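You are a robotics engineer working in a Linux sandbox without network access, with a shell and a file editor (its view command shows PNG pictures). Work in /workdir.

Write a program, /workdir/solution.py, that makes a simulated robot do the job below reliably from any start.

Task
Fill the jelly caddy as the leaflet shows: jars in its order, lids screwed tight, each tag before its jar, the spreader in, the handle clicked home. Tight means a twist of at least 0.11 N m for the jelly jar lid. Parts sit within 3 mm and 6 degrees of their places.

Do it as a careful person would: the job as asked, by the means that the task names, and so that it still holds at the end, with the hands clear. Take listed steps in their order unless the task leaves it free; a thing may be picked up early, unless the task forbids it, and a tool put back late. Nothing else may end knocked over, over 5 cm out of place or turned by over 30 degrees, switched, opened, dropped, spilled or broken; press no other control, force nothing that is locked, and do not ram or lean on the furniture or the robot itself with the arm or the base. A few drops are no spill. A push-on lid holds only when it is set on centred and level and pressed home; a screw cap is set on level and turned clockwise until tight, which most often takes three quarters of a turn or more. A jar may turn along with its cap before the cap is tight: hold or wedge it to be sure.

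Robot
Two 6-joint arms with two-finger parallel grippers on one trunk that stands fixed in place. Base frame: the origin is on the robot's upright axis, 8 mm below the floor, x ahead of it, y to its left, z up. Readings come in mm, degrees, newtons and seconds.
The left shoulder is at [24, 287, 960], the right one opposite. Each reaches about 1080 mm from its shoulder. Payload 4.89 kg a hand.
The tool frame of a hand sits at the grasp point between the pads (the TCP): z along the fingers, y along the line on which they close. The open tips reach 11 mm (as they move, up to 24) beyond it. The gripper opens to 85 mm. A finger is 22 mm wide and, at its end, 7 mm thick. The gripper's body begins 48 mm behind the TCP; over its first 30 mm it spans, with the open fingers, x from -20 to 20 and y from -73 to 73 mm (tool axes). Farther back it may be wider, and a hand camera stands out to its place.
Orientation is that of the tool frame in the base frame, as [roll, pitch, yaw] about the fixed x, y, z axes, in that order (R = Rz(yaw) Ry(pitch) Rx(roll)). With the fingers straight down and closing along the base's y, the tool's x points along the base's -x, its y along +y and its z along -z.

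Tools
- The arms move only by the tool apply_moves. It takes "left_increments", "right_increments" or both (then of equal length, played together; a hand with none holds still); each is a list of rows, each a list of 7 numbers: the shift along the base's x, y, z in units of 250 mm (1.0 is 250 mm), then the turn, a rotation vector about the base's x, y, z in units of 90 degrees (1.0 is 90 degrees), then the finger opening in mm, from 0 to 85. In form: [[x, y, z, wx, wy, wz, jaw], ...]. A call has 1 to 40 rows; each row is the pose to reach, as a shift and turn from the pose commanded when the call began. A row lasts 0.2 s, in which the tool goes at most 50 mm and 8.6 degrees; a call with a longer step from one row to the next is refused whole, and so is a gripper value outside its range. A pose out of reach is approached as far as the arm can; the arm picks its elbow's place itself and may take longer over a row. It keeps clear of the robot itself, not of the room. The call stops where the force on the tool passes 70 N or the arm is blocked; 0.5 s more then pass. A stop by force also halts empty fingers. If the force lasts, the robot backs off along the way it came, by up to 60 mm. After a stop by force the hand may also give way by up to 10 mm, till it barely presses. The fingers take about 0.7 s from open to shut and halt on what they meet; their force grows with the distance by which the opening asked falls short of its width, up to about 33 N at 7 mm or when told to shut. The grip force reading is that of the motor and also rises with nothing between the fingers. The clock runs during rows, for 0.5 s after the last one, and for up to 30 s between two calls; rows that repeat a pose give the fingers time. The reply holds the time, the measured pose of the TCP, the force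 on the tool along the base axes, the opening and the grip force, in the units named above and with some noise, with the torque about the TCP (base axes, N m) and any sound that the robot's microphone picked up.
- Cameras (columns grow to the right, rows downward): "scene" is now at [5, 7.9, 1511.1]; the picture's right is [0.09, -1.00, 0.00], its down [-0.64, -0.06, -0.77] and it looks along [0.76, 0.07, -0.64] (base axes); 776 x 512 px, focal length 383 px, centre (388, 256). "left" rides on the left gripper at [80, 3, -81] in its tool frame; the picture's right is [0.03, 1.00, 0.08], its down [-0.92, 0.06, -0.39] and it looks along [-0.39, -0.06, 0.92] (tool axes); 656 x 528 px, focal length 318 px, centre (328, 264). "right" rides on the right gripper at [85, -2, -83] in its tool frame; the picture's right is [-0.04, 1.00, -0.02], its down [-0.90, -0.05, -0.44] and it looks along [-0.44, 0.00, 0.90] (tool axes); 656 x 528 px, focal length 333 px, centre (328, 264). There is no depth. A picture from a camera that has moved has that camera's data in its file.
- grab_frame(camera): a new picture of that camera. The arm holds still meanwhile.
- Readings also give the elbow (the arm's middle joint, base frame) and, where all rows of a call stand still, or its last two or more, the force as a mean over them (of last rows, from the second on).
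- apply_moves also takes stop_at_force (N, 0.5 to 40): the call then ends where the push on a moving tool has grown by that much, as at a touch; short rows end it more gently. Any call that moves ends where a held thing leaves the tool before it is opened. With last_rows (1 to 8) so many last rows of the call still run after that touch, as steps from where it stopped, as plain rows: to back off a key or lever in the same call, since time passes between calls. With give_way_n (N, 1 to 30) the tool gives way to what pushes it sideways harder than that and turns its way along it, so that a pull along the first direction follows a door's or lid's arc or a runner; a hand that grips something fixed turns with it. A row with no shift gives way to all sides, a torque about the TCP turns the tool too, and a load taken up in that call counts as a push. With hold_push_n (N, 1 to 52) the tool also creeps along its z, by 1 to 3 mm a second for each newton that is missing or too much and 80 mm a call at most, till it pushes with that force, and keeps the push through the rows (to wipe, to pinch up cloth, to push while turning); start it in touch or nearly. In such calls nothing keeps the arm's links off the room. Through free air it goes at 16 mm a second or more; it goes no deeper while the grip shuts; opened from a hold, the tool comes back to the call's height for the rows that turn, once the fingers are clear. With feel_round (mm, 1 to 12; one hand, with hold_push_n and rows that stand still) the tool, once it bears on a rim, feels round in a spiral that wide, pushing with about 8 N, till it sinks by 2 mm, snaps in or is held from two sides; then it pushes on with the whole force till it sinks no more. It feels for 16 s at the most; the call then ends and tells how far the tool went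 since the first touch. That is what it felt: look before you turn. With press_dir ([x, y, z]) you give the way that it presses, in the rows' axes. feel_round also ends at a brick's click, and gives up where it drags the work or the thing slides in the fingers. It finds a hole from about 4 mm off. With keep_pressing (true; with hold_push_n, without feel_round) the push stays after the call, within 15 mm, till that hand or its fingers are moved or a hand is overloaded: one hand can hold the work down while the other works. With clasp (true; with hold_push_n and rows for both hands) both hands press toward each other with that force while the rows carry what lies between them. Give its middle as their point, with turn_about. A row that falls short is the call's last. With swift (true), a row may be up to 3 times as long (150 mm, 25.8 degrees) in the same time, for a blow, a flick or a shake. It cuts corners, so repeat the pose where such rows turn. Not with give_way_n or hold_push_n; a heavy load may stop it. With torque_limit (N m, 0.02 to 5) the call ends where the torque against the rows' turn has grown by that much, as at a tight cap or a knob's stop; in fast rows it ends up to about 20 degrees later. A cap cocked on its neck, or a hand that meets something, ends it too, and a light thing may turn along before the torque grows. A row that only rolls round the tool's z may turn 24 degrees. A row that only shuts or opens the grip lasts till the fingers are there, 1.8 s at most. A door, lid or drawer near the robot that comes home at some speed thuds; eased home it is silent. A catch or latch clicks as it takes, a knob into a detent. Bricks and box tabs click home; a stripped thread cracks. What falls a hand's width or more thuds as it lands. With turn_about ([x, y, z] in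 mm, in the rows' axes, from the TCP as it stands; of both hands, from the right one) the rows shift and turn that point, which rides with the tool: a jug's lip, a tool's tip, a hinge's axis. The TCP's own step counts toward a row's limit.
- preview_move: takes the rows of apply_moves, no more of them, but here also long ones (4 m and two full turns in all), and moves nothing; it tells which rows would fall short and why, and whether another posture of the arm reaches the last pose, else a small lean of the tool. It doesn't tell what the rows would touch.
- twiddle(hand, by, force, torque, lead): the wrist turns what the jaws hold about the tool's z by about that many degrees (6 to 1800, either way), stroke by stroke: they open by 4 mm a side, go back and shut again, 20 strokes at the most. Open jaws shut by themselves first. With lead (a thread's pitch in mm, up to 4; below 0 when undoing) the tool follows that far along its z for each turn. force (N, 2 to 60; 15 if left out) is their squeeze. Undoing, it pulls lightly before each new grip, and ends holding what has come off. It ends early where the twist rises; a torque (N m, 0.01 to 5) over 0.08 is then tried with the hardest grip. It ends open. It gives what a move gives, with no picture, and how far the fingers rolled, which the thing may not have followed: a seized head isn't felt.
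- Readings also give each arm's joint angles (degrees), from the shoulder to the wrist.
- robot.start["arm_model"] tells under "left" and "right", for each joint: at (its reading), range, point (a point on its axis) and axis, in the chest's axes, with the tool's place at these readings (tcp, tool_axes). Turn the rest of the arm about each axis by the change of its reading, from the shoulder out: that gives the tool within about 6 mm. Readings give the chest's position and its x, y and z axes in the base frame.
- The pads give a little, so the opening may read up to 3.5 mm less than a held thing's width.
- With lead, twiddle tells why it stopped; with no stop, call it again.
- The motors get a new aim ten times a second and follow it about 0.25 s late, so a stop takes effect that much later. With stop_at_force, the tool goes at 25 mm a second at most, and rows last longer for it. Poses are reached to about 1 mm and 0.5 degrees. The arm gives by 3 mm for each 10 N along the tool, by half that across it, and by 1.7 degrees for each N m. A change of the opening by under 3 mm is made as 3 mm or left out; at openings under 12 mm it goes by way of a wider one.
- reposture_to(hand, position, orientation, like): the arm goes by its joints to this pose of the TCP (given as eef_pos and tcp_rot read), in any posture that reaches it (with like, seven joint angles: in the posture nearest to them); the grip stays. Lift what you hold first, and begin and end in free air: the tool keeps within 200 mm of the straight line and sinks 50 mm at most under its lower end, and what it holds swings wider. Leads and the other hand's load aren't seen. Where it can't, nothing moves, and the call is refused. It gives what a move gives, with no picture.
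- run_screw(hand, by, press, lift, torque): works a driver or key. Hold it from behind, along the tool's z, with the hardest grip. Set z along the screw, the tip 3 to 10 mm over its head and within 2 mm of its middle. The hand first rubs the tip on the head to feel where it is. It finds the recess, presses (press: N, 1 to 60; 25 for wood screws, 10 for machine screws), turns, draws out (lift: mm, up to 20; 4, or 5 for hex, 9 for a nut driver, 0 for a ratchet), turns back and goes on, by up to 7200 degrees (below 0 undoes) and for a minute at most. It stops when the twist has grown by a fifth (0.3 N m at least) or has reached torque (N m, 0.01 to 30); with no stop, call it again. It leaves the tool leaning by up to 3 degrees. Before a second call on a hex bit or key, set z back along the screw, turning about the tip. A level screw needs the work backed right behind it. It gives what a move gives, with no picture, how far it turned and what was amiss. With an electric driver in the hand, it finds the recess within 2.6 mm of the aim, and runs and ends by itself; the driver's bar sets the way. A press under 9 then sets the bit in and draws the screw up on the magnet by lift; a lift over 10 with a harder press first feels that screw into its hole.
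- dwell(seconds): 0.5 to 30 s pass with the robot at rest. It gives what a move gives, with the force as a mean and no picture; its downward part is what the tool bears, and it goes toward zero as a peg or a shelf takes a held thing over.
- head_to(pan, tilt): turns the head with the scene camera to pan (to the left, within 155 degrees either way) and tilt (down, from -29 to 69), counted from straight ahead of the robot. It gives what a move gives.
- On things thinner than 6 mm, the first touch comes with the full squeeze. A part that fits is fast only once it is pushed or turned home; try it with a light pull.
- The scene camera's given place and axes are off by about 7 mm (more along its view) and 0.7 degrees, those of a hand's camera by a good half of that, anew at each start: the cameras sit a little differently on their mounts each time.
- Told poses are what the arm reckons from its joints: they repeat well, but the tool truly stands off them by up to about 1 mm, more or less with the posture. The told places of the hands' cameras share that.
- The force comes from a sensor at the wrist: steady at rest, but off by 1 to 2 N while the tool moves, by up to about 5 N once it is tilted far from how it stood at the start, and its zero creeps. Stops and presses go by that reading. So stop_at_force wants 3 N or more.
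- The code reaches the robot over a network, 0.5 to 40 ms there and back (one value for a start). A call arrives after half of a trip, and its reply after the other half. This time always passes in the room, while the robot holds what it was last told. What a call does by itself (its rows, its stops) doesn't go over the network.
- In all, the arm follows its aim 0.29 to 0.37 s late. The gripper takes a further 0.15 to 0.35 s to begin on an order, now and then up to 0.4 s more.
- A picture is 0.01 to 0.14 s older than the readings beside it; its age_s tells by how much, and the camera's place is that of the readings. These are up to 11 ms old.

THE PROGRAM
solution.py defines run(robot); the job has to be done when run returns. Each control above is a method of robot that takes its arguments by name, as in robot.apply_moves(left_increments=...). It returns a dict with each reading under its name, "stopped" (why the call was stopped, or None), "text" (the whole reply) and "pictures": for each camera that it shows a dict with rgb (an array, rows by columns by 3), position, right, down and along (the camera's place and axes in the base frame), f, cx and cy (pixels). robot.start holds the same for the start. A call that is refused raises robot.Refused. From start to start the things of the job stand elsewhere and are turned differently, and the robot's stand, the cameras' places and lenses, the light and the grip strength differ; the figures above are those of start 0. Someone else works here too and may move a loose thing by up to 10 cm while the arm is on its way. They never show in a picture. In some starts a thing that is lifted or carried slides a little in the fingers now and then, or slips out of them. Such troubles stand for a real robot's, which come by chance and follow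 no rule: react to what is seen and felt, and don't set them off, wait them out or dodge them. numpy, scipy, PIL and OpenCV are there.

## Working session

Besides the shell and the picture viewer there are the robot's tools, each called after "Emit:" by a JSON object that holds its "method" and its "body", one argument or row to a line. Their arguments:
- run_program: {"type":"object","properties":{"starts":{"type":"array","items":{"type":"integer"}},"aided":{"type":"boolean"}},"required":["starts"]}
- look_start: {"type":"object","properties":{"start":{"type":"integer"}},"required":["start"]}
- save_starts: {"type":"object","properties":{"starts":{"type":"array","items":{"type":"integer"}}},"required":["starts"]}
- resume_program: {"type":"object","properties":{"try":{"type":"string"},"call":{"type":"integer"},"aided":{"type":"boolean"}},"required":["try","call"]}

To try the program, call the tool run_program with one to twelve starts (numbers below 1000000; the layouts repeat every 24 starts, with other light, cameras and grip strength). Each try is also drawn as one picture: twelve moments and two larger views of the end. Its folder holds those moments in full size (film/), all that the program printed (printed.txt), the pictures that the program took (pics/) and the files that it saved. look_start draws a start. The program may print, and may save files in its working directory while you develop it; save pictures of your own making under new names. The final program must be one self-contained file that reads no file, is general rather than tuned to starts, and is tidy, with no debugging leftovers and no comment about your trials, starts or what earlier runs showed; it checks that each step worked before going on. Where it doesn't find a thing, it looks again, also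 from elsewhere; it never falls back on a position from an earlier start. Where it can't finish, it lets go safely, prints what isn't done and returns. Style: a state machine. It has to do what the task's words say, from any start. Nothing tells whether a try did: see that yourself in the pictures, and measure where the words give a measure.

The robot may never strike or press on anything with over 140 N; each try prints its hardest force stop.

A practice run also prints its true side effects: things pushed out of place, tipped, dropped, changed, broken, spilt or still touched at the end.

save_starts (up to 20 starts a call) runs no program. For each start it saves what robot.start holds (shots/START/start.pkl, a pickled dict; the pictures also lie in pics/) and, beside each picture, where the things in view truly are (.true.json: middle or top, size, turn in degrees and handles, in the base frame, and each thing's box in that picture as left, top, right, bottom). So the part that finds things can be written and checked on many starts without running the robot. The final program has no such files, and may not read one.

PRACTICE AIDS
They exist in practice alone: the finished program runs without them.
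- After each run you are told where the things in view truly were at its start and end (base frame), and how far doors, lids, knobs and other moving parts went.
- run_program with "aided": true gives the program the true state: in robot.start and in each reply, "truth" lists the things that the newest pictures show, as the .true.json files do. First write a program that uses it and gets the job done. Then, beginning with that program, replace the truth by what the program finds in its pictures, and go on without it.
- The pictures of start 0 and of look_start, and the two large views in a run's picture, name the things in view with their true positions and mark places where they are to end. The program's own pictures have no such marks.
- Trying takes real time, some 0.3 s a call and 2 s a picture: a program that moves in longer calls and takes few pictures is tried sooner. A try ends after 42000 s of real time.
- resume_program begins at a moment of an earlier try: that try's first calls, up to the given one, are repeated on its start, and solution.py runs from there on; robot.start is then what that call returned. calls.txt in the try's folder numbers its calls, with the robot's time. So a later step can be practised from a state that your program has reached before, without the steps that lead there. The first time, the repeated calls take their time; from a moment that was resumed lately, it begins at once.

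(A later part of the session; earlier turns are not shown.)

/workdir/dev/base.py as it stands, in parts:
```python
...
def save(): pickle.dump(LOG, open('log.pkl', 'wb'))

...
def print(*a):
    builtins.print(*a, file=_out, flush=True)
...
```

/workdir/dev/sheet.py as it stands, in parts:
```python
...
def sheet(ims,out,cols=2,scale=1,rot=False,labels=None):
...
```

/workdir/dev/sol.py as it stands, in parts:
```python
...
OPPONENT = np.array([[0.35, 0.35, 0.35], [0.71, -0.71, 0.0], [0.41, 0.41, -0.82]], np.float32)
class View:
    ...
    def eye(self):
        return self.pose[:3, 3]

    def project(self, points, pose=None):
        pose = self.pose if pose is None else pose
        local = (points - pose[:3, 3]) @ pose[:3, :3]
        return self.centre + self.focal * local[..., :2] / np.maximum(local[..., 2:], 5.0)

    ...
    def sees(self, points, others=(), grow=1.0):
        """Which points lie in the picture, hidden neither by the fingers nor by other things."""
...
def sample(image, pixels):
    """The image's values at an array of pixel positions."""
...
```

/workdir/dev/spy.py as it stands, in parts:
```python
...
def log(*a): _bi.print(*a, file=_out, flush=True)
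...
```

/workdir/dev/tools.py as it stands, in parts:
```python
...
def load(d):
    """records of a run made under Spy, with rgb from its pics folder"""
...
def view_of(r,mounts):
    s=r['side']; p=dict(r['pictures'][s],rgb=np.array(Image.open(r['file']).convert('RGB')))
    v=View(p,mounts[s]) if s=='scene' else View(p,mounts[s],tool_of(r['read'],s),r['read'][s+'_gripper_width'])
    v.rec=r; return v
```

```bash
cd /workdir && cat src/30_vision.py src/50_arm.py; cat dev/build.py dev/tools.py dev/spy.py dev/exp.py
```

```text
# ---------------------------------------------------------------- pictures

OPPONENT = np.array([[0.35, 0.35, 0.35], [0.71, -0.71, 0.0], [0.41, 0.41, -0.82]], np.float32)


class View:
    """One picture with its camera. mount corrects the told camera pose and may be shared."""

    def __init__(self, picture, mount, tool=None, opening=85.0):
        self.rgb = cv2.GaussianBlur(picture["rgb"].astype(np.float32), (0, 0), 0.6)
        self.told = np.eye(4)
        axes = np.array([picture["right"], picture["down"], picture["along"]]).T
        self.told[:3, :3] = Rotation.from_matrix(axes).as_matrix()
        self.told[:3, 3] = picture["position"]
        self.focal = picture["f"]
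        self.centre = np.array([picture["cx"], picture["cy"]]) - 0.5
        self.size = np.array(self.rgb.shape[1::-1])
        self.mount, self.tool = mount, tool
        self.fingers = [] if tool is None else finger_solids(round(opening))

    @property
    def pose(self):
        return self.told @ self.mount

    @property
    def eye(self):
        return self.pose[:3, 3]

    def project(self, points, pose=None):
        pose = self.pose if pose is None else pose
        local = (points - pose[:3, 3]) @ pose[:3, :3]
        return self.centre + self.focal * local[..., :2] / np.maximum(local[..., 2:], 5.0)

    def inside(self, pixels, border=3):
        return ((pixels > border) & (pixels < self.size - 1 - border)).all(axis=-1)

    def sees(self, points, others=(), grow=1.0):
        """Which points lie in the picture, hidden neither by the fingers nor by other things."""
        seen, eye = self.inside(self.project(points)), self.eye
        if self.fingers:
            back = inverse(self.tool)
            local, local_eye = carry(back, points), carry(back, eye)
            for solid in self.fingers:
                seen[seen] = ~solid.hides(local[seen], local_eye, grow)
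        sight = unit(points - eye)
        for other in others:
            passing = np.linalg.norm(np.cross(sight, other.middle - eye), axis=1)
            near = seen & (passing < 1.1 * other.shape.radius + 3)
            for solid in other.shape.solids if near.any() else ():
                seen[near] &= ~solid.hides(other.inward(points[near]), other.inward(eye), grow)
        return seen

    def colours(self, points):
        return sample(self.rgb, self.project(points))


def sample(image, pixels):
    """The image's values at an array of pixel positions."""
    flat = pixels.reshape(-1, 2).astype(np.float32)
    padded = np.resize(flat, (len(flat) // 1024 + 1, 1024, 2))
    values = cv2.remap(image, padded, None, cv2.INTER_LINEAR, borderMode=cv2.BORDER_REPLICATE)
    channels = image.shape[2:]
    return values.reshape(-1, *channels)[:len(flat)].reshape(*pixels.shape[:-1], *channels)


class Trace:
    """The contrast across a thing's edges in one view, to a reach (pixels) on either side."""

    STEP = 0.5

    def __init__(self, thing, view, reach, others=(), grow=1.0):
        shape = thing.shape
        chosen = shape.shown(thing.inward(view.eye))
        chosen[chosen] = view.sees(thing.outward(shape.points[chosen]), others, grow)
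        self.view, self.local = view, shape.points[chosen]
        self.points = thing.outward(self.local)
        self.pixels = view.project(self.points)
        along = view.project(thing.outward(self.local + 0.1 * shape.tangents[chosen])) - self.pixels
        depth = (self.points - view.eye) @ view.pose[:3, 2]
        self.weight = np.minimum(np.linalg.norm(along, axis=1) * depth / (0.07 * view.focal), 1)
        along = unit(along)
        self.across = along[:, ::-1] * [-1, 1]
        count = int(reach / self.STEP)
        self.offsets = np.arange(-count, count + 1) * self.STEP
        wide = np.arange(-count - 2, count + 3)[:, None] * self.STEP
        lines = self.pixels[:, None] + wide * self.across[:, None]
        colour = sum(sample(view.rgb, lines + k * along[:, None]) for k in (-1.3, 0, 1.3)) / 3
        change = (colour[:, 4:] - colour[:, :-4]) @ OPPONENT.T
        change[shape.dark[chosen, None] & (change[..., 0] < 0)] = 0
        light = gaussian_filter1d(colour.max(axis=2), 12, axis=1, mode="nearest")[:, 2:-2]
        self.contrast = np.linalg.norm(change, axis=2) / (light + 25)

    def slopes(self, frame):
        """Pixels that each point moves across its edge for a unit of each twist in a frame."""
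        local = carry(inverse(frame), self.points)
        moved = [self.view.project(carry(frame @ twist(step), local)) for step in np.eye(6) * 0.01]
        return ((np.array(moved) - self.pixels) * self.across).sum(axis=2).T * 100

    def peaks(self, spread):
        """The offset of the likeliest edge at each point, and how clear it is (0 to 1)."""
        before, here, after = self.contrast[:, :-2], self.contrast[:, 1:-1], self.contrast[:, 2:]
        nearness = np.exp(-0.5 * (self.offsets[1:-1] / spread) ** 2)
        merit = np.sqrt(here) * nearness * ((here >= before) & (here > after))
        best = np.arange(len(here)), merit.argmax(axis=1)
        bend = np.minimum(before[best] - 2 * here[best] + after[best], -1e-9)
        fine = np.clip(0.5 * (before[best] - after[best]) / bend, -0.5, 0.5) * self.STEP
        return self.offsets[1:-1][best[1]] + fine, clarity(here[best]) * (merit[best] > 0)


def clarity(contrast):
    return contrast ** 2 / (contrast ** 2 + 0.06 ** 2)


def best_step(traces, frame, scope):
    """Search the twists within a scope for the one that lays most edges on contrast."""
    slopes = np.concatenate([trace.slopes(frame) for trace in traces]) / Trace.STEP
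    merit = np.concatenate([trace.weight[:, None] * trace.contrast / (trace.contrast + 0.12)
                            for trace in traces])
    thin = len(merit) // 500 + 1
    slopes, merit = slopes[::thin], np.pad(merit[::thin], ((0, 0), (1, 1)))
    rows, last = np.arange(len(merit)), merit.shape[1] - 1
    dice = np.random.default_rng(0)
    steps = np.r_[np.zeros((1, 6)), dice.uniform(-1, 1, (3000, 6))]
    width = 0.8 * len(steps) ** (-1 / np.count_nonzero(scope))
    span = np.sqrt(((slopes * scope) ** 2).sum(axis=1).mean())
    for _ in range(7):
        slack = 0.5 * width * span
        soft = gaussian_filter1d(maximum_filter1d(merit, int(slack) * 2 + 1), max(slack / 2, 0.5))
        columns = np.clip(np.rint((steps * scope) @ slopes.T + last / 2), 0, last).astype(int)
        scores = soft[rows, columns].mean(axis=1) * (1 - 0.02 * (steps ** 2).sum(axis=1))
        elite = steps[np.argsort(-scores)[:25]]
        steps = np.r_[elite, np.repeat(elite, 40, axis=0) + dice.normal(0, width, (1000, 6))]
        steps, width = np.clip(steps, -1, 1) * (scope > 0), width * 0.62
    return elite[0] * scope


def fit(thing, views, scope, others=(), frame=None, grow=1.0):
    """Lay a thing's edges on the pictures, and tell what share of them is borne out.

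    scope bounds the shifts and turns, in a frame that is upright at the thing unless given.
    """
    scope = np.array(scope, float)
    frame = shift(*thing.middle) if frame is None else frame
    others = [other for other in others if other is not thing]
    nearest = min(np.linalg.norm(view.eye - thing.middle) for view in views)
    travel = np.linalg.norm(scope[:3]) + np.radians(scope[3:].max()) * thing.shape.radius
    reach = np.clip(travel * views[0].focal / nearest, 4, 70)
    traces = [Trace(thing, view, reach, others, grow) for view in views]
    if sum(len(trace.points) for trace in traces) < 15:
        return 0.0
    step, start = best_step(traces, frame, scope), inverse(frame) @ thing.pose
    stiffness = np.diag(1 / np.maximum(scope, 1e-3) ** 2)
    for spread in (2.0, 1.4, 1.0, 1.0):
        thing.pose = frame @ twist(step) @ start
        traces = [Trace(thing, view, 4, others, grow) for view in views]
        slopes = np.concatenate([trace.slopes(frame @ shift(*step[:3])) for trace in traces])
        offsets, clear = np.concatenate([trace.peaks(spread) for trace in traces], axis=1)
        weight, change = np.concatenate([trace.weight for trace in traces]), np.zeros(6)
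        for _ in range(6):
            trust = weight * clear / (1 + ((offsets - slopes @ change) / (0.4 * spread)) ** 2)
            change = np.linalg.solve((slopes.T * trust) @ slopes + stiffness,
                                     (slopes.T * trust) @ offsets - stiffness @ step)
        step = step + change
    thing.pose = frame @ twist(step) @ start
    borne = clear * np.exp(-0.5 * (offsets - slopes @ change) ** 2)
    return float(weight @ borne / (weight.sum() + 5))


# ---------------------------------------------------------------- one arm

WIDE_OPEN = 85.0
LONGEST_STRETCH, ROLL_LIMIT = 809.0, 168.0
TOOL_LENGTH, WRIST_LINK, WRIST_OFFSET = 242.1, 100.0, 134.0


class Arm:
    """An arm with its gripper and camera."""

    def __init__(self, robot, side):
        self.robot, self.side = robot, side
        self.sign = 1 if side == "left" else -1
        start = robot.start
        self.base = np.add(start["chest position"], start["arm_model"][side]["point"][0])
        self.mount = np.eye(4)
        self.note(start)
        self.aim, self.jaw = self.pose, min(self.opening, WIDE_OPEN)
        self.camera = inverse(self.pose) @ View(start["pictures"][side], self.mount).told

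    def note(self, reply):
        self.reply = reply
        self.pose = shift(*reply[f"{self.side}_eef_pos"])
        self.pose[:3, :3] = Rotation.from_euler("xyz", reply[f"{self.side}_tcp_rot"],
                                                degrees=True).as_matrix()
        self.opening = reply[f"{self.side}_gripper_width"]
        self.force = np.array(reply[f"{self.side}_wrist_force"])
        self.torque = np.array(reply[f"{self.side}_torque"])

    def posture(self, pose):
        """For a tool pose: the span from shoulder to wrist, the last joint's angle, and the
        sine of the wrist's bend."""
        along = pose[:3, 2]
        wrist = pose[:3, 3] - TOOL_LENGTH * along - self.base
        radius = max(np.hypot(wrist[0], wrist[1]), WRIST_OFFSET)
        swing = np.arctan2(wrist[1], wrist[0]) + self.sign * np.arcsin(WRIST_OFFSET / radius)
        cos, sin = np.cos(swing), np.sin(swing)
        link = np.array([-along[2] * cos, -along[2] * sin, along[0] * cos + along[1] * sin])
        bend = max(np.linalg.norm(link), 1e-6)
        inner = wrist - WRIST_LINK * link / bend
        roll = np.degrees(np.arctan2(link @ pose[:3, 1], -link @ pose[:3, 0]))
        return np.hypot(inner[0] * cos + inner[1] * sin, inner[2]), roll, bend

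    def reaches(self, pose, spare=0.0):
        stretch, roll, bend = self.posture(pose)
        return (260 < stretch < LONGEST_STRETCH - spare and abs(roll) < ROLL_LIMIT - spare
                and bend > 0.4)

    def rolled(self, pose, roll):
        """The pose turned about the tool's axis so that the last joint stands at roll."""
        return pose @ turn(z=roll - self.posture(pose)[1])

    def drawn_in(self, pose, spare=0.0):
        """The pose, moved level toward the shoulder as far as the reach demands."""
        inward = unit((self.base - pose[:3, 3]) * [1, 1, 0])
        for _ in range(8):
            excess = self.posture(pose)[0] - LONGEST_STRETCH + spare
            if excess < 0:
                break
            pose = shift(*(inward * (excess + 0.5))) @ pose
        return pose

    def pointing(self, position, yaw=0.0, tilt=0.0):
        """A tool pose with the fingers down, or tilted toward the heading yaw."""
        return shift(*position) @ turn(z=yaw) @ turn(y=180 - tilt)

    def line(self, start, goal, step):
        """Poses from start to goal, with the wrist turning the way that its joint allows."""
        first, last = self.posture(start)[1], self.posture(goal)[1]
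        axis = np.cross(start[:3, 2], goal[:3, 2])
        swing = np.degrees(np.arctan2(np.linalg.norm(axis), start[:3, 2] @ goal[:3, 2]))
        way = goal[:3, 3] - start[:3, 3]
        length = np.linalg.norm(way)
        turning = np.hypot(abs(last - first) + length / 7, swing)
        count = int(max(length / step, turning / 7.5)) + 1
        poses = []
        for part in np.arange(1, count + 1) / count:
            pose = turn(*(unit(axis) * swing * part)) @ start
            pose[:3, 3] = start[:3, 3] + way * part
            poses.append(self.rolled(self.drawn_in(pose), first + (last - first) * part))
        return poses

    def play(self, poses, **options):
        """Send poses as rows; tells why the move was stopped, if it was."""
        for first in range(0, len(poses), 40):
            batch, rows = poses[first:first + 40], []
            for pose in batch:
                rotation = Rotation.from_matrix(pose[:3, :3] @ self.aim[:3, :3].T)
                row = np.r_[(pose - self.aim)[:3, 3] / 250, rotation.as_rotvec(degrees=True) / 90,
                            self.jaw]
                rows.append(row.tolist())
            self.note(self.robot.apply_moves(**{f"{self.side}_increments": rows}, **options))
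            self.aim = batch[-1]
            error = untwist(inverse(self.aim) @ self.pose)
            if self.reply["stopped"] or "hold_push_n" in options:
                self.aim = self.pose
            elif np.linalg.norm(self.force) < 4.5:
                self.aim = self.aim @ twist(error * (1.0 if np.abs(error).max() > 1.6 else 0.3))
            if self.reply["stopped"]:
                return self.reply["stopped"]
        return None

    def move(self, goal, step=35.0, **options):
        return self.play([*self.line(self.aim, goal, step), self.drawn_in(goal)], **options)

    def grip(self, opening):
        self.jaw = opening
        self.play([self.aim])

    def look(self):
        picture = self.robot.grab_frame(camera=self.side)["pictures"][self.side]
        return View(picture, self.mount, self.pose, self.opening)
import glob,sys
src=''.join(open(f).read() for f in sorted(glob.glob('/workdir/src/*.py')))
open('/workdir/dev/sol.py','w').write(src)
open('/workdir/solution.py','w').write(src+''.join('\n\n'+open(f).read() for f in sys.argv[1:]))
import pickle,sys,glob
sys.path.insert(0,'/workdir/dev')
from sol import *
import sol
from sheet import sheet
np.set_printoptions(precision=2,suppress=True,linewidth=170)
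def tool_of(rd,side):
    T=np.eye(4); T[:3,3]=rd[side+'_eef_pos']; T[:3,:3]=Rotation.from_euler('xyz',rd[side+'_tcp_rot'],degrees=True).as_matrix(); return T
def overlay(view,things,zoom=3,size=None,centre=None,others=(),grow=1):
    im=np.clip(view.rgb,0,255).astype(np.uint8); o=np.zeros(2)
    if size:
        c=np.round(view.project(things[0].middle if centre is None else centre)); size=(size,size) if np.isscalar(size) else size
        o=c-np.array(size)//2; im=cv2.warpAffine(im,np.float32([[1,0,-o[0]],[0,1,-o[1]]]),size)
    im=cv2.resize(im,None,fx=zoom,fy=zoom,interpolation=cv2.INTER_CUBIC)
    for t in things:
        for p in Trace(t,view,2,[x for x in others if x is not t],grow).pixels:
            q=np.round((p-o+.5)*zoom-.5).astype(int)
            if 0<=q[0]<im.shape[1] and 0<=q[1]<im.shape[0]: im[q[1]:q[1]+1+(zoom>2.5),q[0]:q[0]+1+(zoom>2.5)]=(0,255,255)
    return im[::-1,::-1].copy() if view.tool is not None else im
KIND={'jar':'jar','lid':'lid','tag':'tag','caddy':'caddy','spreader':'spreader','handle':'handle','holder':'holder'}
def from_truth(t,s):
    return Thing(KIND[t['name'].split()[-1]],shift(*t['centre'][:2],t['foot_top_z'][0])@turn(z=t['yaw']),s,t['name'].split()[0] if t['name'].split()[0] in FLAVOURS else '')
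from PIL import Image
def load(d):
    """records of a run made under Spy, with rgb from its pics folder"""
    d=d if d.startswith('/') else '/workdir/runs/'+d
    f=open(d+'/pics.pkl','rb'); start=pickle.load(f); R=[]
    try:
        while True: R.append(pickle.load(f))
    except EOFError: pass
    files=[p for p in sorted(glob.glob(d+'/pics/*.png'),key=lambda p:int(p.split('/')[-1].split('_')[0]))]
    for r,p in zip(R,files[-len(R):]): 
        assert p.endswith(r['side']+'.png'); r['file']=p
    return start,R
def view_of(r,mounts):
    s=r['side']; p=dict(r['pictures'][s],rgb=np.array(Image.open(r['file']).convert('RGB')))
    v=View(p,mounts[s]) if s=='scene' else View(p,mounts[s],tool_of(r['read'],s),r['read'][s+'_gripper_width'])
    v.rec=r; return v
import pickle as _pk, builtins as _bi, time as _tm
_out = open('out.txt', 'w')
np.set_printoptions(precision=2, suppress=True, linewidth=200)
def log(*a): _bi.print(*a, file=_out, flush=True)
class Spy:
    def __init__(s, robot):
        s.robot, s.start, s.n, s.last, s.pics, s.tag = robot, robot.start, 0, robot.start, [], ''
        s.Refused = robot.Refused; s.truth = robot.start.get('truth')
        s.f = open('pics.pkl', 'wb'); _pk.dump(s.slim(robot.start), s.f)
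    def slim(s, r):
        r = dict(r); r['pictures'] = {c: {k: v for k, v in p.items() if k != 'rgb'} for c, p in r['pictures'].items()}; return r
    def __getattr__(s, name):
        def call(**kw):
            s.n += 1
            r = getattr(s.robot, name)(**kw)
            if name == 'grab_frame':
                s.truth = r.get('truth')
                q = s.slim(r); q.update(side=kw['camera'], n=s.n, tag=s.tag, read={k: v for k, v in s.last.items() if k not in ('truth', 'pictures', 'text')})
                _pk.dump(q, s.f); s.f.flush()
            elif 'time' in r: s.last = r
            return r
        return call
def run(robot):
    robot = Spy(robot)
    arms = [Arm(robot, 'right'), Arm(robot, 'left')]
    for a in arms: a.move(a.pointing([430, 700 * a.sign, 1080]))
    robot.tag = 'scene'; robot.grab_frame(camera='scene')
    cad = [t for t in robot.truth if t['name'] == 'jelly caddy'][0]; c = np.array([*cad['centre'][:2], cad['foot_top_z'][1]])
    for a in arms:
        robot.tag = 'survey'
        for x, y in ((560, 470), (820, 470), (800, 170), (540, 150)):
            a.move(a.pointing([x, y * a.sign, 1000])); a.look()
        robot.tag = 'cal'
        over = a.drawn_in(a.pointing(c + [0, 50 * a.sign, 165]), 5)
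        for roll in (-125, 0, 125): a.move(a.rolled(over, roll)); a.look()
        a.move(a.pointing(c + [-40, 170 * a.sign, 170], -75 * a.sign, 28)); a.look()
        a.move(a.pointing(c + [-130, 0, 150], 0, 30)); a.look()
        a.move(a.pointing(c + [-60, 60 * a.sign, 160], 0, -20)); a.look()
        robot.tag = 'leaflet'
        a.move(a.pointing([900, 80 * a.sign, 1010], -10 * a.sign, 35)); a.look()
        a.move(a.pointing([430, 700 * a.sign, 1080]))
```

View /workdir/start0/pics/000_scene.png

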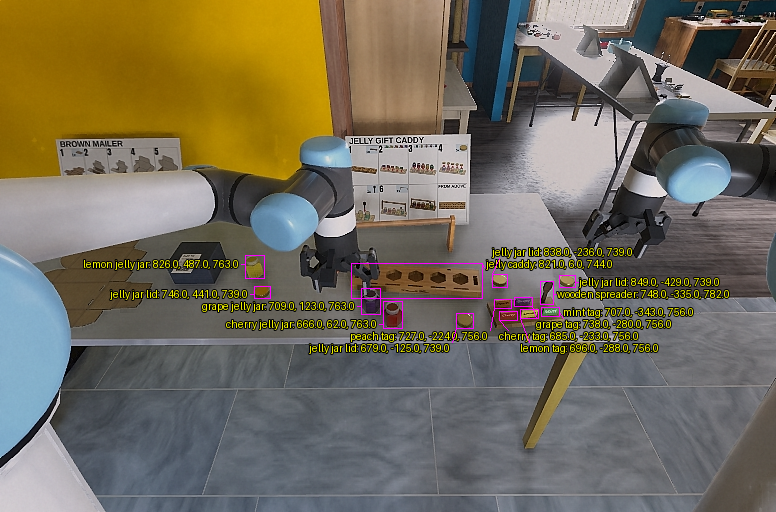

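```bash
cd /workdir && cat dev/sheet.py dev/cal0.py dev/truth.py; nproc; free -g | head -2; cat > dev/t6.py <<'E'
from tools import *
ims=[]
for s in (24,1,2,3,28,5,6,7,8,9,10,11):
    st,R=load(f'008_start{s}')
    im=np.array(Image.open(R[0]['file']).convert('RGB'))
    ims.append(im[90:400,60:720])
sheet(ims,3,'/workdir/v/a.png') if False else None
a=np.vstack([np.hstack(ims[i:i+3]) for i in range(0,12,3)])
Image.fromarray(a).save('/workdir/v/a.png'); print(a.shape)
print([(r['tag'],r['side']) for r in R])
E
python3 dev/t6.py
```

```text
import sys
from PIL import Image, ImageDraw
def sheet(ims,out,cols=2,scale=1,rot=False,labels=None):
    ims=[Image.open(i) if isinstance(i,str) else (i if isinstance(i,Image.Image) else Image.fromarray(i)) for i in ims]
    if rot: ims=[i.rotate(180) for i in ims]
    ims=[i.resize((int(i.width*scale),int(i.height*scale)),Image.BICUBIC) for i in ims]
    w=max(i.width for i in ims);h=max(i.height for i in ims)
    W=Image.new('RGB',(w*cols,h*((len(ims)+cols-1)//cols)))
    for k,i in enumerate(ims):
        W.paste(i,((k%cols)*w,(k//cols)*h))
        if labels:
            d=ImageDraw.Draw(W); xy=((k%cols)*w+2,(k//cols)*h+2); d.rectangle(d.textbbox(xy,str(labels[k])),fill=(0,0,0)); d.text(xy,str(labels[k]),fill=(255,255,0))
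    W.save(out)
if __name__=='__main__':
    sheet(sys.argv[5:],sys.argv[1],int(sys.argv[2]),float(sys.argv[3]),sys.argv[4]=='1',[f.split('/')[-1] for f in sys.argv[5:]])
import pickle,numpy as np,cv2,sys
sys.path.insert(0,'dev')
from sheet import sheet
from base import *
from scipy.optimize import least_squares
np.set_printoptions(precision=3,suppress=True,linewidth=160)
G0=np.array([22.4, 21.3,2.65,-37.7, 173,6,19.2, 97.5,40,5,3])
def model(g):
    polys=[]
    for i in range(-2,3):
        a=np.radians(30+60*np.arange(6)); polys.append(np.c_[65*i+g[0]/np.cos(np.pi/6)*np.cos(a),g[0]/np.cos(np.pi/6)*np.sin(a)])
    def rect(x,y,a,b): return np.array([[x-a,y-b],[x+a,y-b],[x+a,y+b],[x-a,y+b]])
    for i in range(-2,3): polys.append(rect(65*i,g[3],g[1],g[2]))
    polys+= [rect(-g[4],0,g[5],g[6]),rect(g[4],0,g[5],g[6]),rect(*g[7:11])]
    return np.concatenate(polys),np.concatenate([np.roll(p,-1,0) for p in polys])
A0,B0=model(G0); idx=[];tt=[]
for k,(a,b) in enumerate(zip(A0,B0)):
    l=np.linalg.norm(b-a); n=max(1,int((l-3)/3)); 
    for j in range(n): idx.append(k); tt.append(.5+(j-(n-1)/2)*3/l)
idx=np.array(idx);tt=np.array(tt)[:,None]
def pts(g):
    A,B=model(g); P=A[idx]*(1-tt)+B[idx]*tt; T=B[idx]-A[idx]; T/=np.linalg.norm(T,axis=1)[:,None]
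    return np.c_[P,np.zeros(len(P))],np.c_[T,np.zeros(len(P))]
def proj(c,P,m,k=(0,0)):
    R=np.array([c['right'],c['down'],c['along']]).T
    d=(P-c['position']-R@m[:3])@(R@Rot.from_rotvec(m[3:6],degrees=True).as_matrix())
    x=d[:,:2]/d[:,2:]
    return np.array([c['cx']-.5,c['cy']-.5])+c['f']*x*(1+k[0]+k[1]*(x**2).sum(1,keepdims=True))
def world(P,q): return (P*q[4])@rz(q[3]).T+q[:3]
def measure(c,uv,n,rng):
    im=cv2.GaussianBlur(c['rgb'].astype(np.float32),(0,0),.6); rgb=im; im=im[...,0]+.5*im[...,1]
    s=np.arange(-rng-1,rng+1.01,.25); t=np.c_[-n[:,1],n[:,0]]
    prof=0
    for o in(-1,0,1):
        m=(uv[:,None]+s[None,:,None]*n[:,None]+o*t[:,None]).astype(np.float32)
        prof=prof+cv2.remap(im,m[...,0],m[...,1],cv2.INTER_CUBIC)/3
    g=(prof[:,8:]-prof[:,:-8]); s=s[4:-4]
    j=np.clip(g.argmax(1),2,len(s)-3); i=np.arange(len(j)); a,b,cc=g[i,j-2],g[i,j],g[i,j+2]
    off=s[j]+.5*np.clip(.5*(a-cc)/np.minimum(a-2*b+cc,-1e-6),-1,1)
    o=(uv+n*(off[:,None]+3)).astype(np.float32); col=cv2.remap(rgb,o[None,:,0],o[None,:,1],cv2.INTER_LINEAR)[0]
    good=(b>15)&(uv.min(1)>8)&(uv[:,0]<648)&(uv[:,1]<520)&(col[:,0]>col[:,2]*1.3)
    return uv+n*off[:,None],good
for s in sys.argv[1:]:
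    L=pickle.load(open(f'runs/{s}/log.pkl','rb')); cad=things(L[1],'caddy')[0]; print(s,cad)
    for side in('right','left'):
        V=[r['pictures'][side] for r in L if r['tag']=='cal' and r['side']==side]
        x=np.r_[cad['centre'][:2],cad['foot_top_z'][1],cad['yaw'],cad['size'][0]/373,np.zeros(6),0,0,G0,0]
        for it,rng in enumerate((9,5,2.5,2,2)):
            P,T=pts(x[13:24]); M=[]
            for c in V:
                uv=proj(c,world(P,x[:5]),x[5:11],x[11:13]); t=proj(c,world(P+T*.1,x[:5]),x[5:11],x[11:13])-uv; t/=np.linalg.norm(t,axis=1)[:,None]; n=np.c_[-t[:,1],t[:,0]]
                e,g=measure(c,uv,n,rng); M.append((e,n,g))
            def res(x):
                P,_=pts(x[13:24]); return np.concatenate([((proj(c,world(P,x[:5]),x[5:11],x[11:13])-e)*n).sum(1)[g]+x[24] for c,(e,n,g) in zip(V,M)])
            free=np.arange(11) if it<2 else (np.arange(25) if it==3 else np.r_[0:11,13:25])
            if it==4: print(' with f,k1',x[11:13]*100, np.median(abs(res(x)))); x[11:13]=0
            def f(y): z=x.copy(); z[free]=y; return res(z)
            x[free]=least_squares(f,x[free],loss='cauchy',f_scale=rng/6,x_scale='jac').x
        print(side,x[:5],x[5:11],'\n geo',x[13:],'med',np.median(abs(res(x))))
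        P,_=pts(x[13:24])
        for c,(e,n,g) in zip(V,M):
            f=lambda y:((proj(c,world(P,x[:5]+np.r_[y,0]),x[5:11],x[11:13])-e)*n).sum(1)[g]+x[24]
            y=least_squares(f,np.zeros(4),loss='cauchy',f_scale=.3).x; print('    ',y,g.sum(),np.median(abs(f(y))).round(3))
import json,glob,sys
def truth(s):
    out={}
    for c in ('scene','left','right'):
        for t in json.load(open(f'/workdir/shots/{s}/pics/000_{c}.true.json'))['things']:
            out[(t['name'],tuple(t['centre']))]=t
    return list(out.values())
if __name__=='__main__':
    for s in map(int,sys.argv[1:]):
        print('==',s)
        for t in truth(s):
            print('  ',t['name'],t['centre'],t['size'],t['yaw'],t['tilt'],t['foot_top_z'],{k:v for k,v in t.items() if k not in('name','centre','size','yaw','tilt','foot_top_z','box')} or '')
2
               total        used        free      shared  buff/cache   available
Mem:               3           0           3           0           0           3
(1240, 1980, 3)
[('scene', 'scene'), ('survey', 'right'), ('survey', 'right'), ('survey', 'right'), ('survey', 'right'), ('cal', 'right'), ('cal', 'right'), ('cal', 'right'), ('cal', 'right'), ('cal', 'right'), ('cal', 'right'), ('leaflet', 'right'), ('survey', 'left'), ('survey', 'left'), ('survey', 'left'), ('survey', 'left'), ('cal', 'left'), ('cal', 'left'), ('cal', 'left'), ('cal', 'left'), ('cal', 'left'), ('cal', 'left'), ('leaflet', 'left')]
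```

View /workdir/v/a.png

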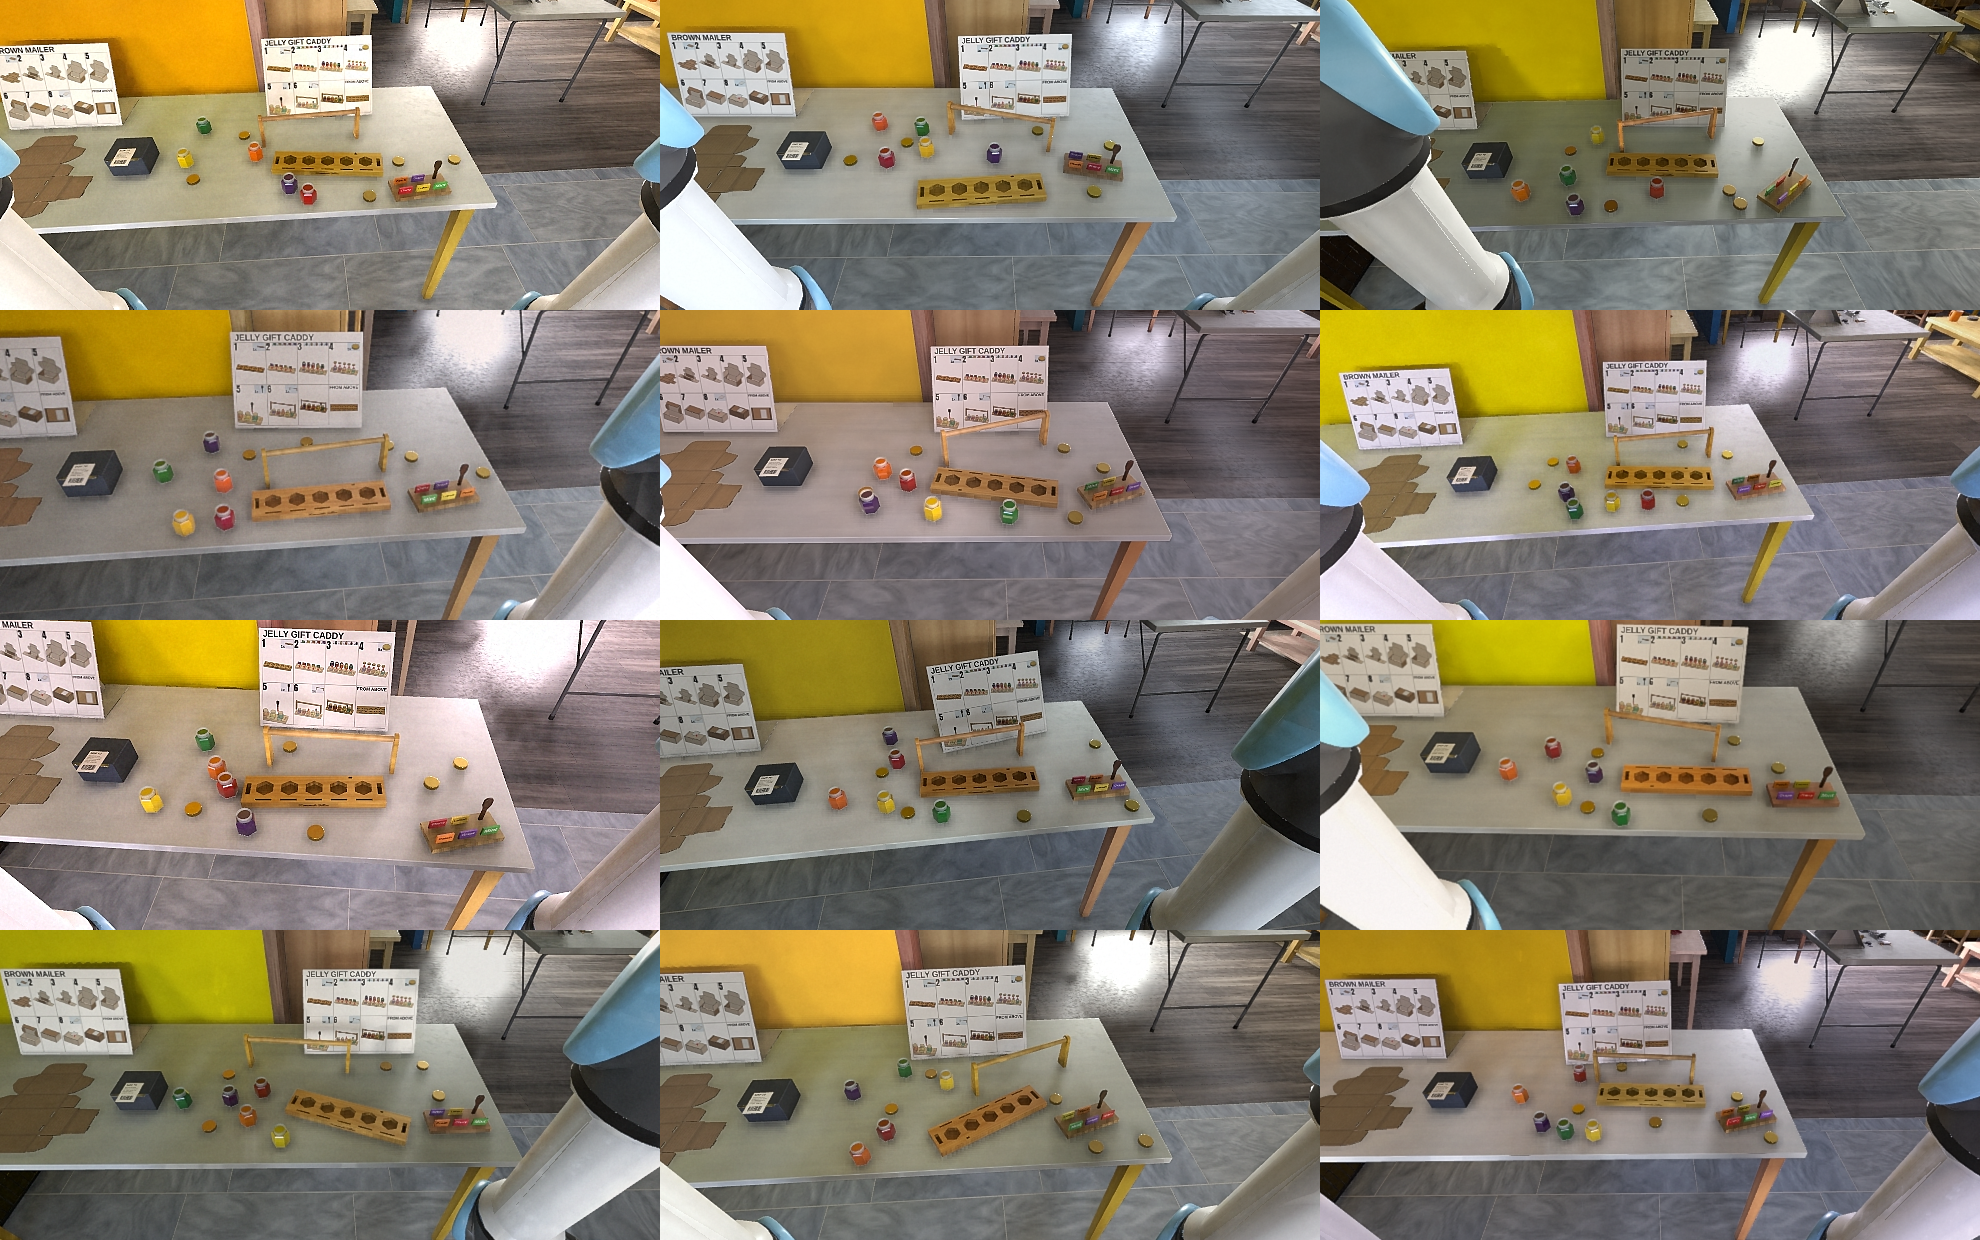

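```bash
cd /workdir && cat > dev/t6.py <<'E'
from tools import *
ims=[]
S=(24,1,2,3,28,5,6,7,8,9,10,11)
for s in S:
    st,R=load(f'008_start{s}')
    r=[r for r in R if r['tag']=='leaflet'][0]
    ims.append(r['file'])
sheet(ims,'/workdir/v/a.png',4,0.75,True,S)
E
python3 dev/t6.py
```

```text
(no output)
```

View /workdir/v/a.png

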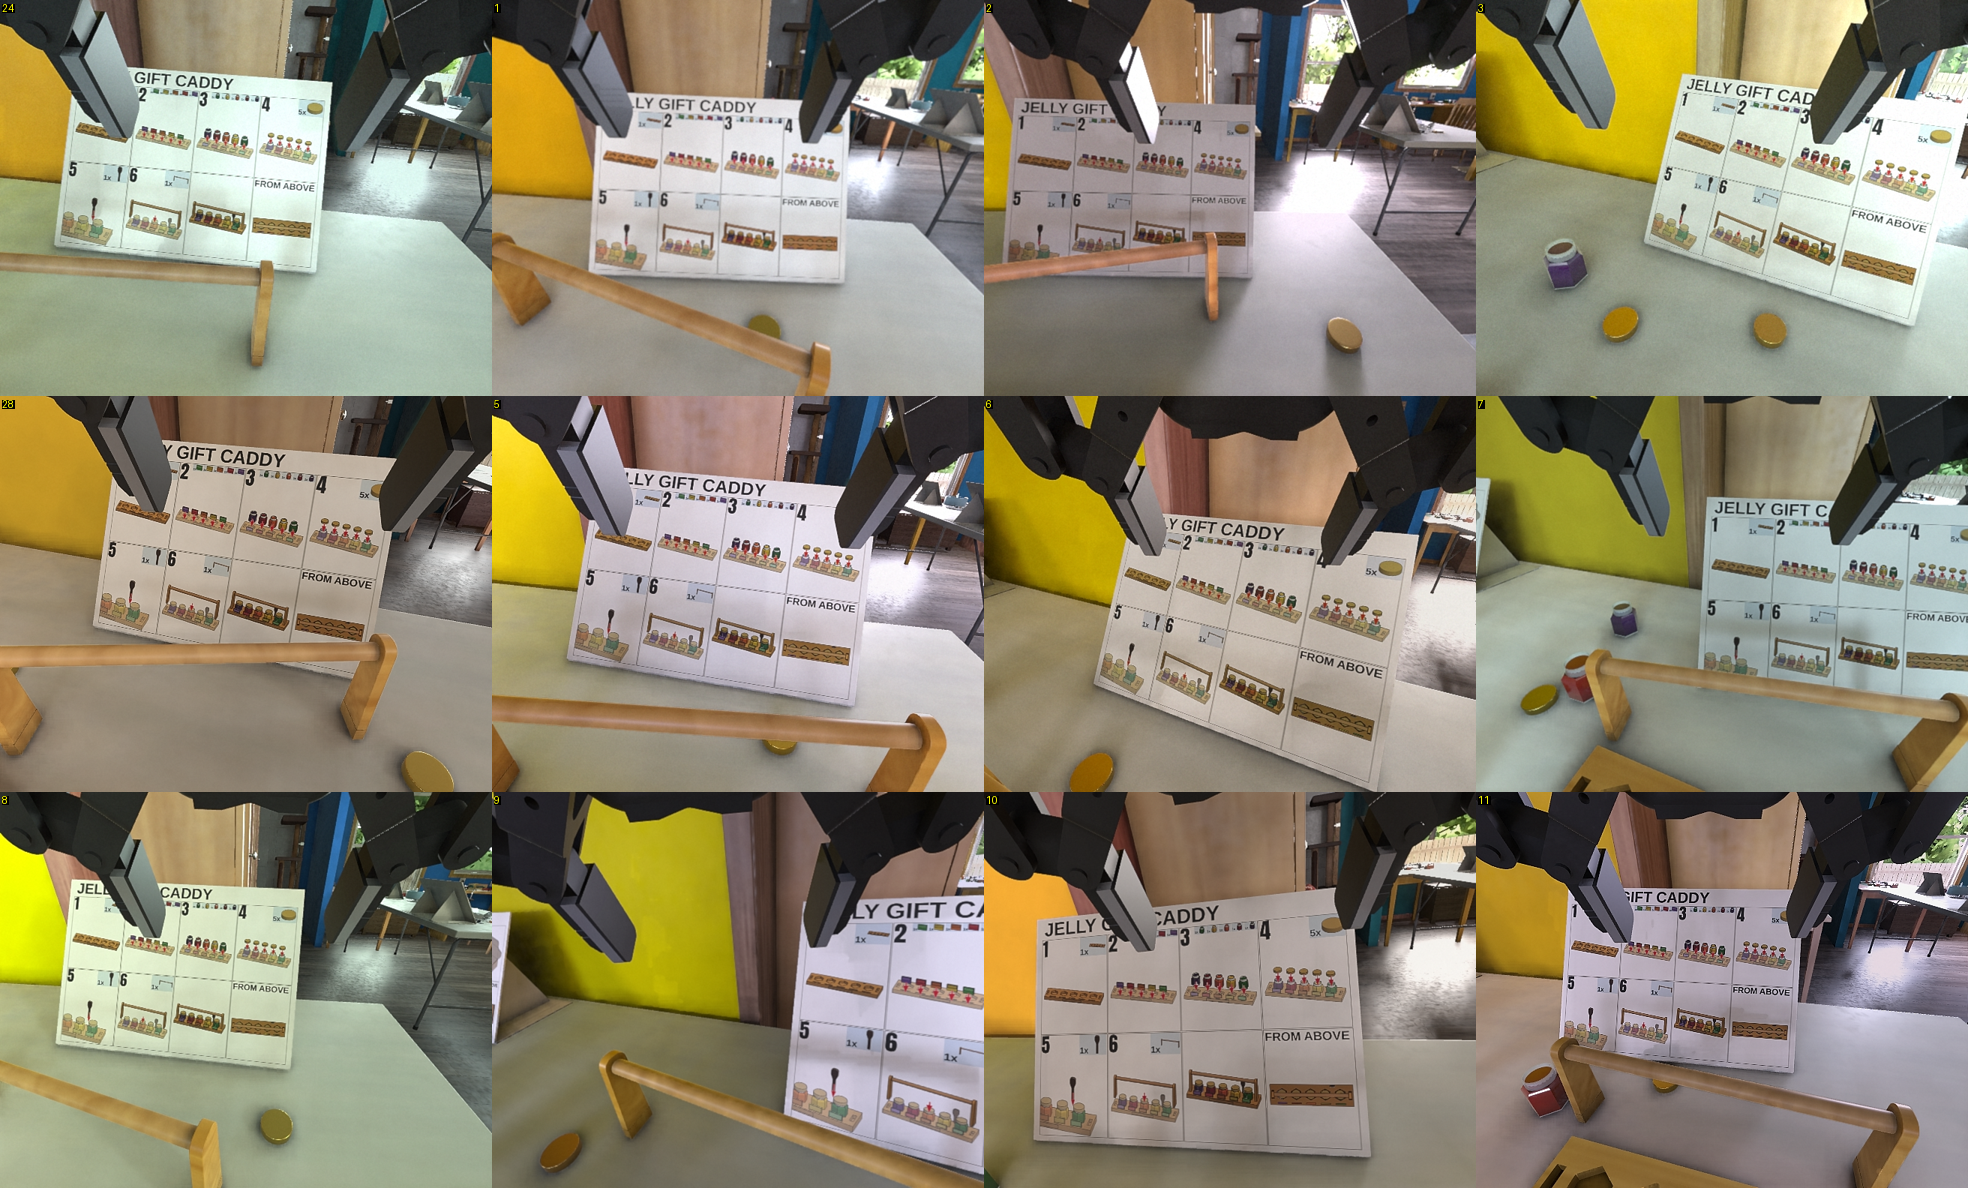

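```bash
cd /workdir && cat > dev/t6.py <<'E'
from tools import *
ims=[]
S=(24,1,2,3,28,5,6,7,8,9,10,11)
C=[(195,138),(720,163),(1132,163),(1792,157),(238,523),(720,552),(1237,592),(1838,573),(178,948),(930,990),(1183,990),(1708,953)]
for k,s in enumerate(S):
    st,R=load(f'008_start{s}')
    r=[r for r in R if r['tag']=='leaflet'][0]
    x,y=(C[k][0]-492*(k%4))/.75,(C[k][1]-396*(k//4))/.75
    ims.append(Image.open(r['file']).rotate(180).crop((x-105,y-35,x+105,y+35)))
sheet(ims,'/workdir/v/a.png',3,3,False,S)
E
python3 dev/t6.py
```

```text
(no output)
```

View /workdir/v/a.png

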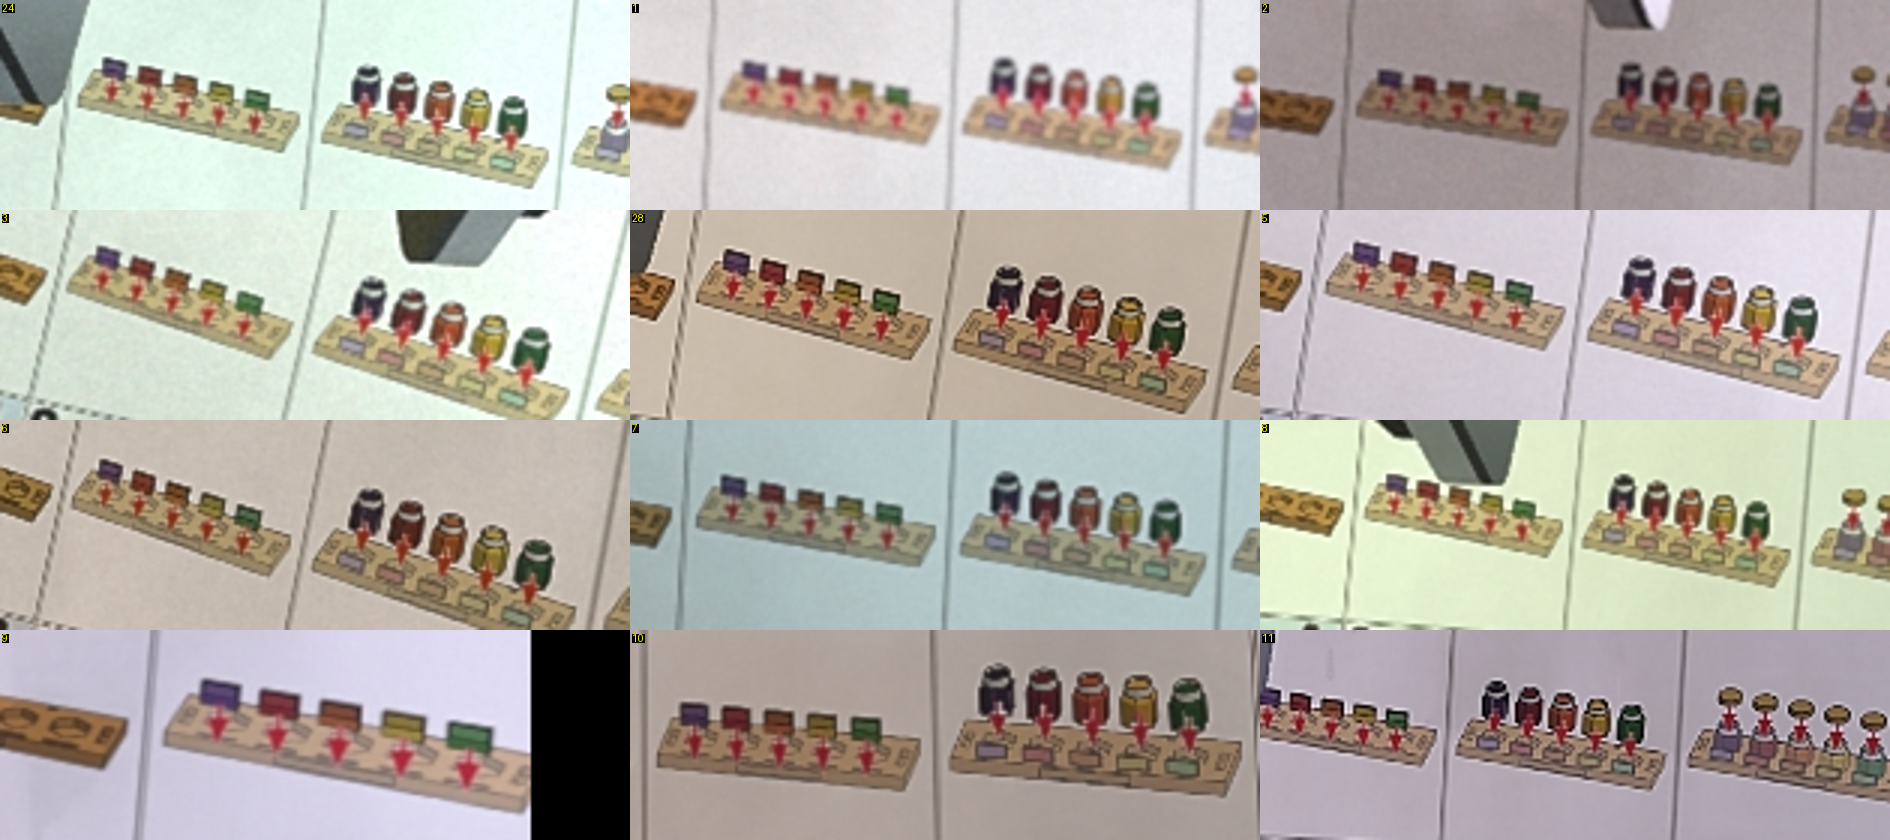

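```bash
cd /workdir && cat > dev/t7.py <<'E'
from tools import *
def chroma(rgb):
    return np.log(rgb+12)@OPPONENT[1:].T
def vivid(v):
    c=chroma(v.rgb); g=v.rgb.mean(2); w=np.median(c[g>np.percentile(g,35)],axis=0)
    return np.linalg.norm(c-w,axis=2).astype(np.float32)
X,Y=np.meshgrid(np.arange(1250,450,-2.),np.arange(800,-800,-2.),indexing='ij')
def plan(views,z):
    P=np.c_[X.ravel(),Y.ravel(),np.full(X.size,z)]
    out=np.full(X.size,9.)
    for v in views:
        s=v.sees(P,grow=3); out[s]=np.minimum(out[s],sample(v.viv,v.project(P[s])))
    return out.reshape(X.shape)
ims=[]
for s in (2,8,10):
    st,R=load(f'008_start{s}'); M={k:np.eye(4) for k in('scene','left','right')}
    V=[view_of(r,M) for r in R if r['tag'] in('scene','survey')]
    for v in V: v.viv=vivid(v)
    z=[t for t in R[0]['truth'] if t['name']=='jelly caddy'][0]['foot_top_z'][0]
    ims+= [plan(V[:1],z+15),plan(V,z+11),plan(V,z+114)]
sheet([np.clip(i*255,0,255).astype(np.uint8) for i in ims],'/workdir/v/a.png',3,.8)
E
time python3 dev/t7.py
```

```text
real	0m15.170s
user	0m25.796s
sys	0m0.742s
```

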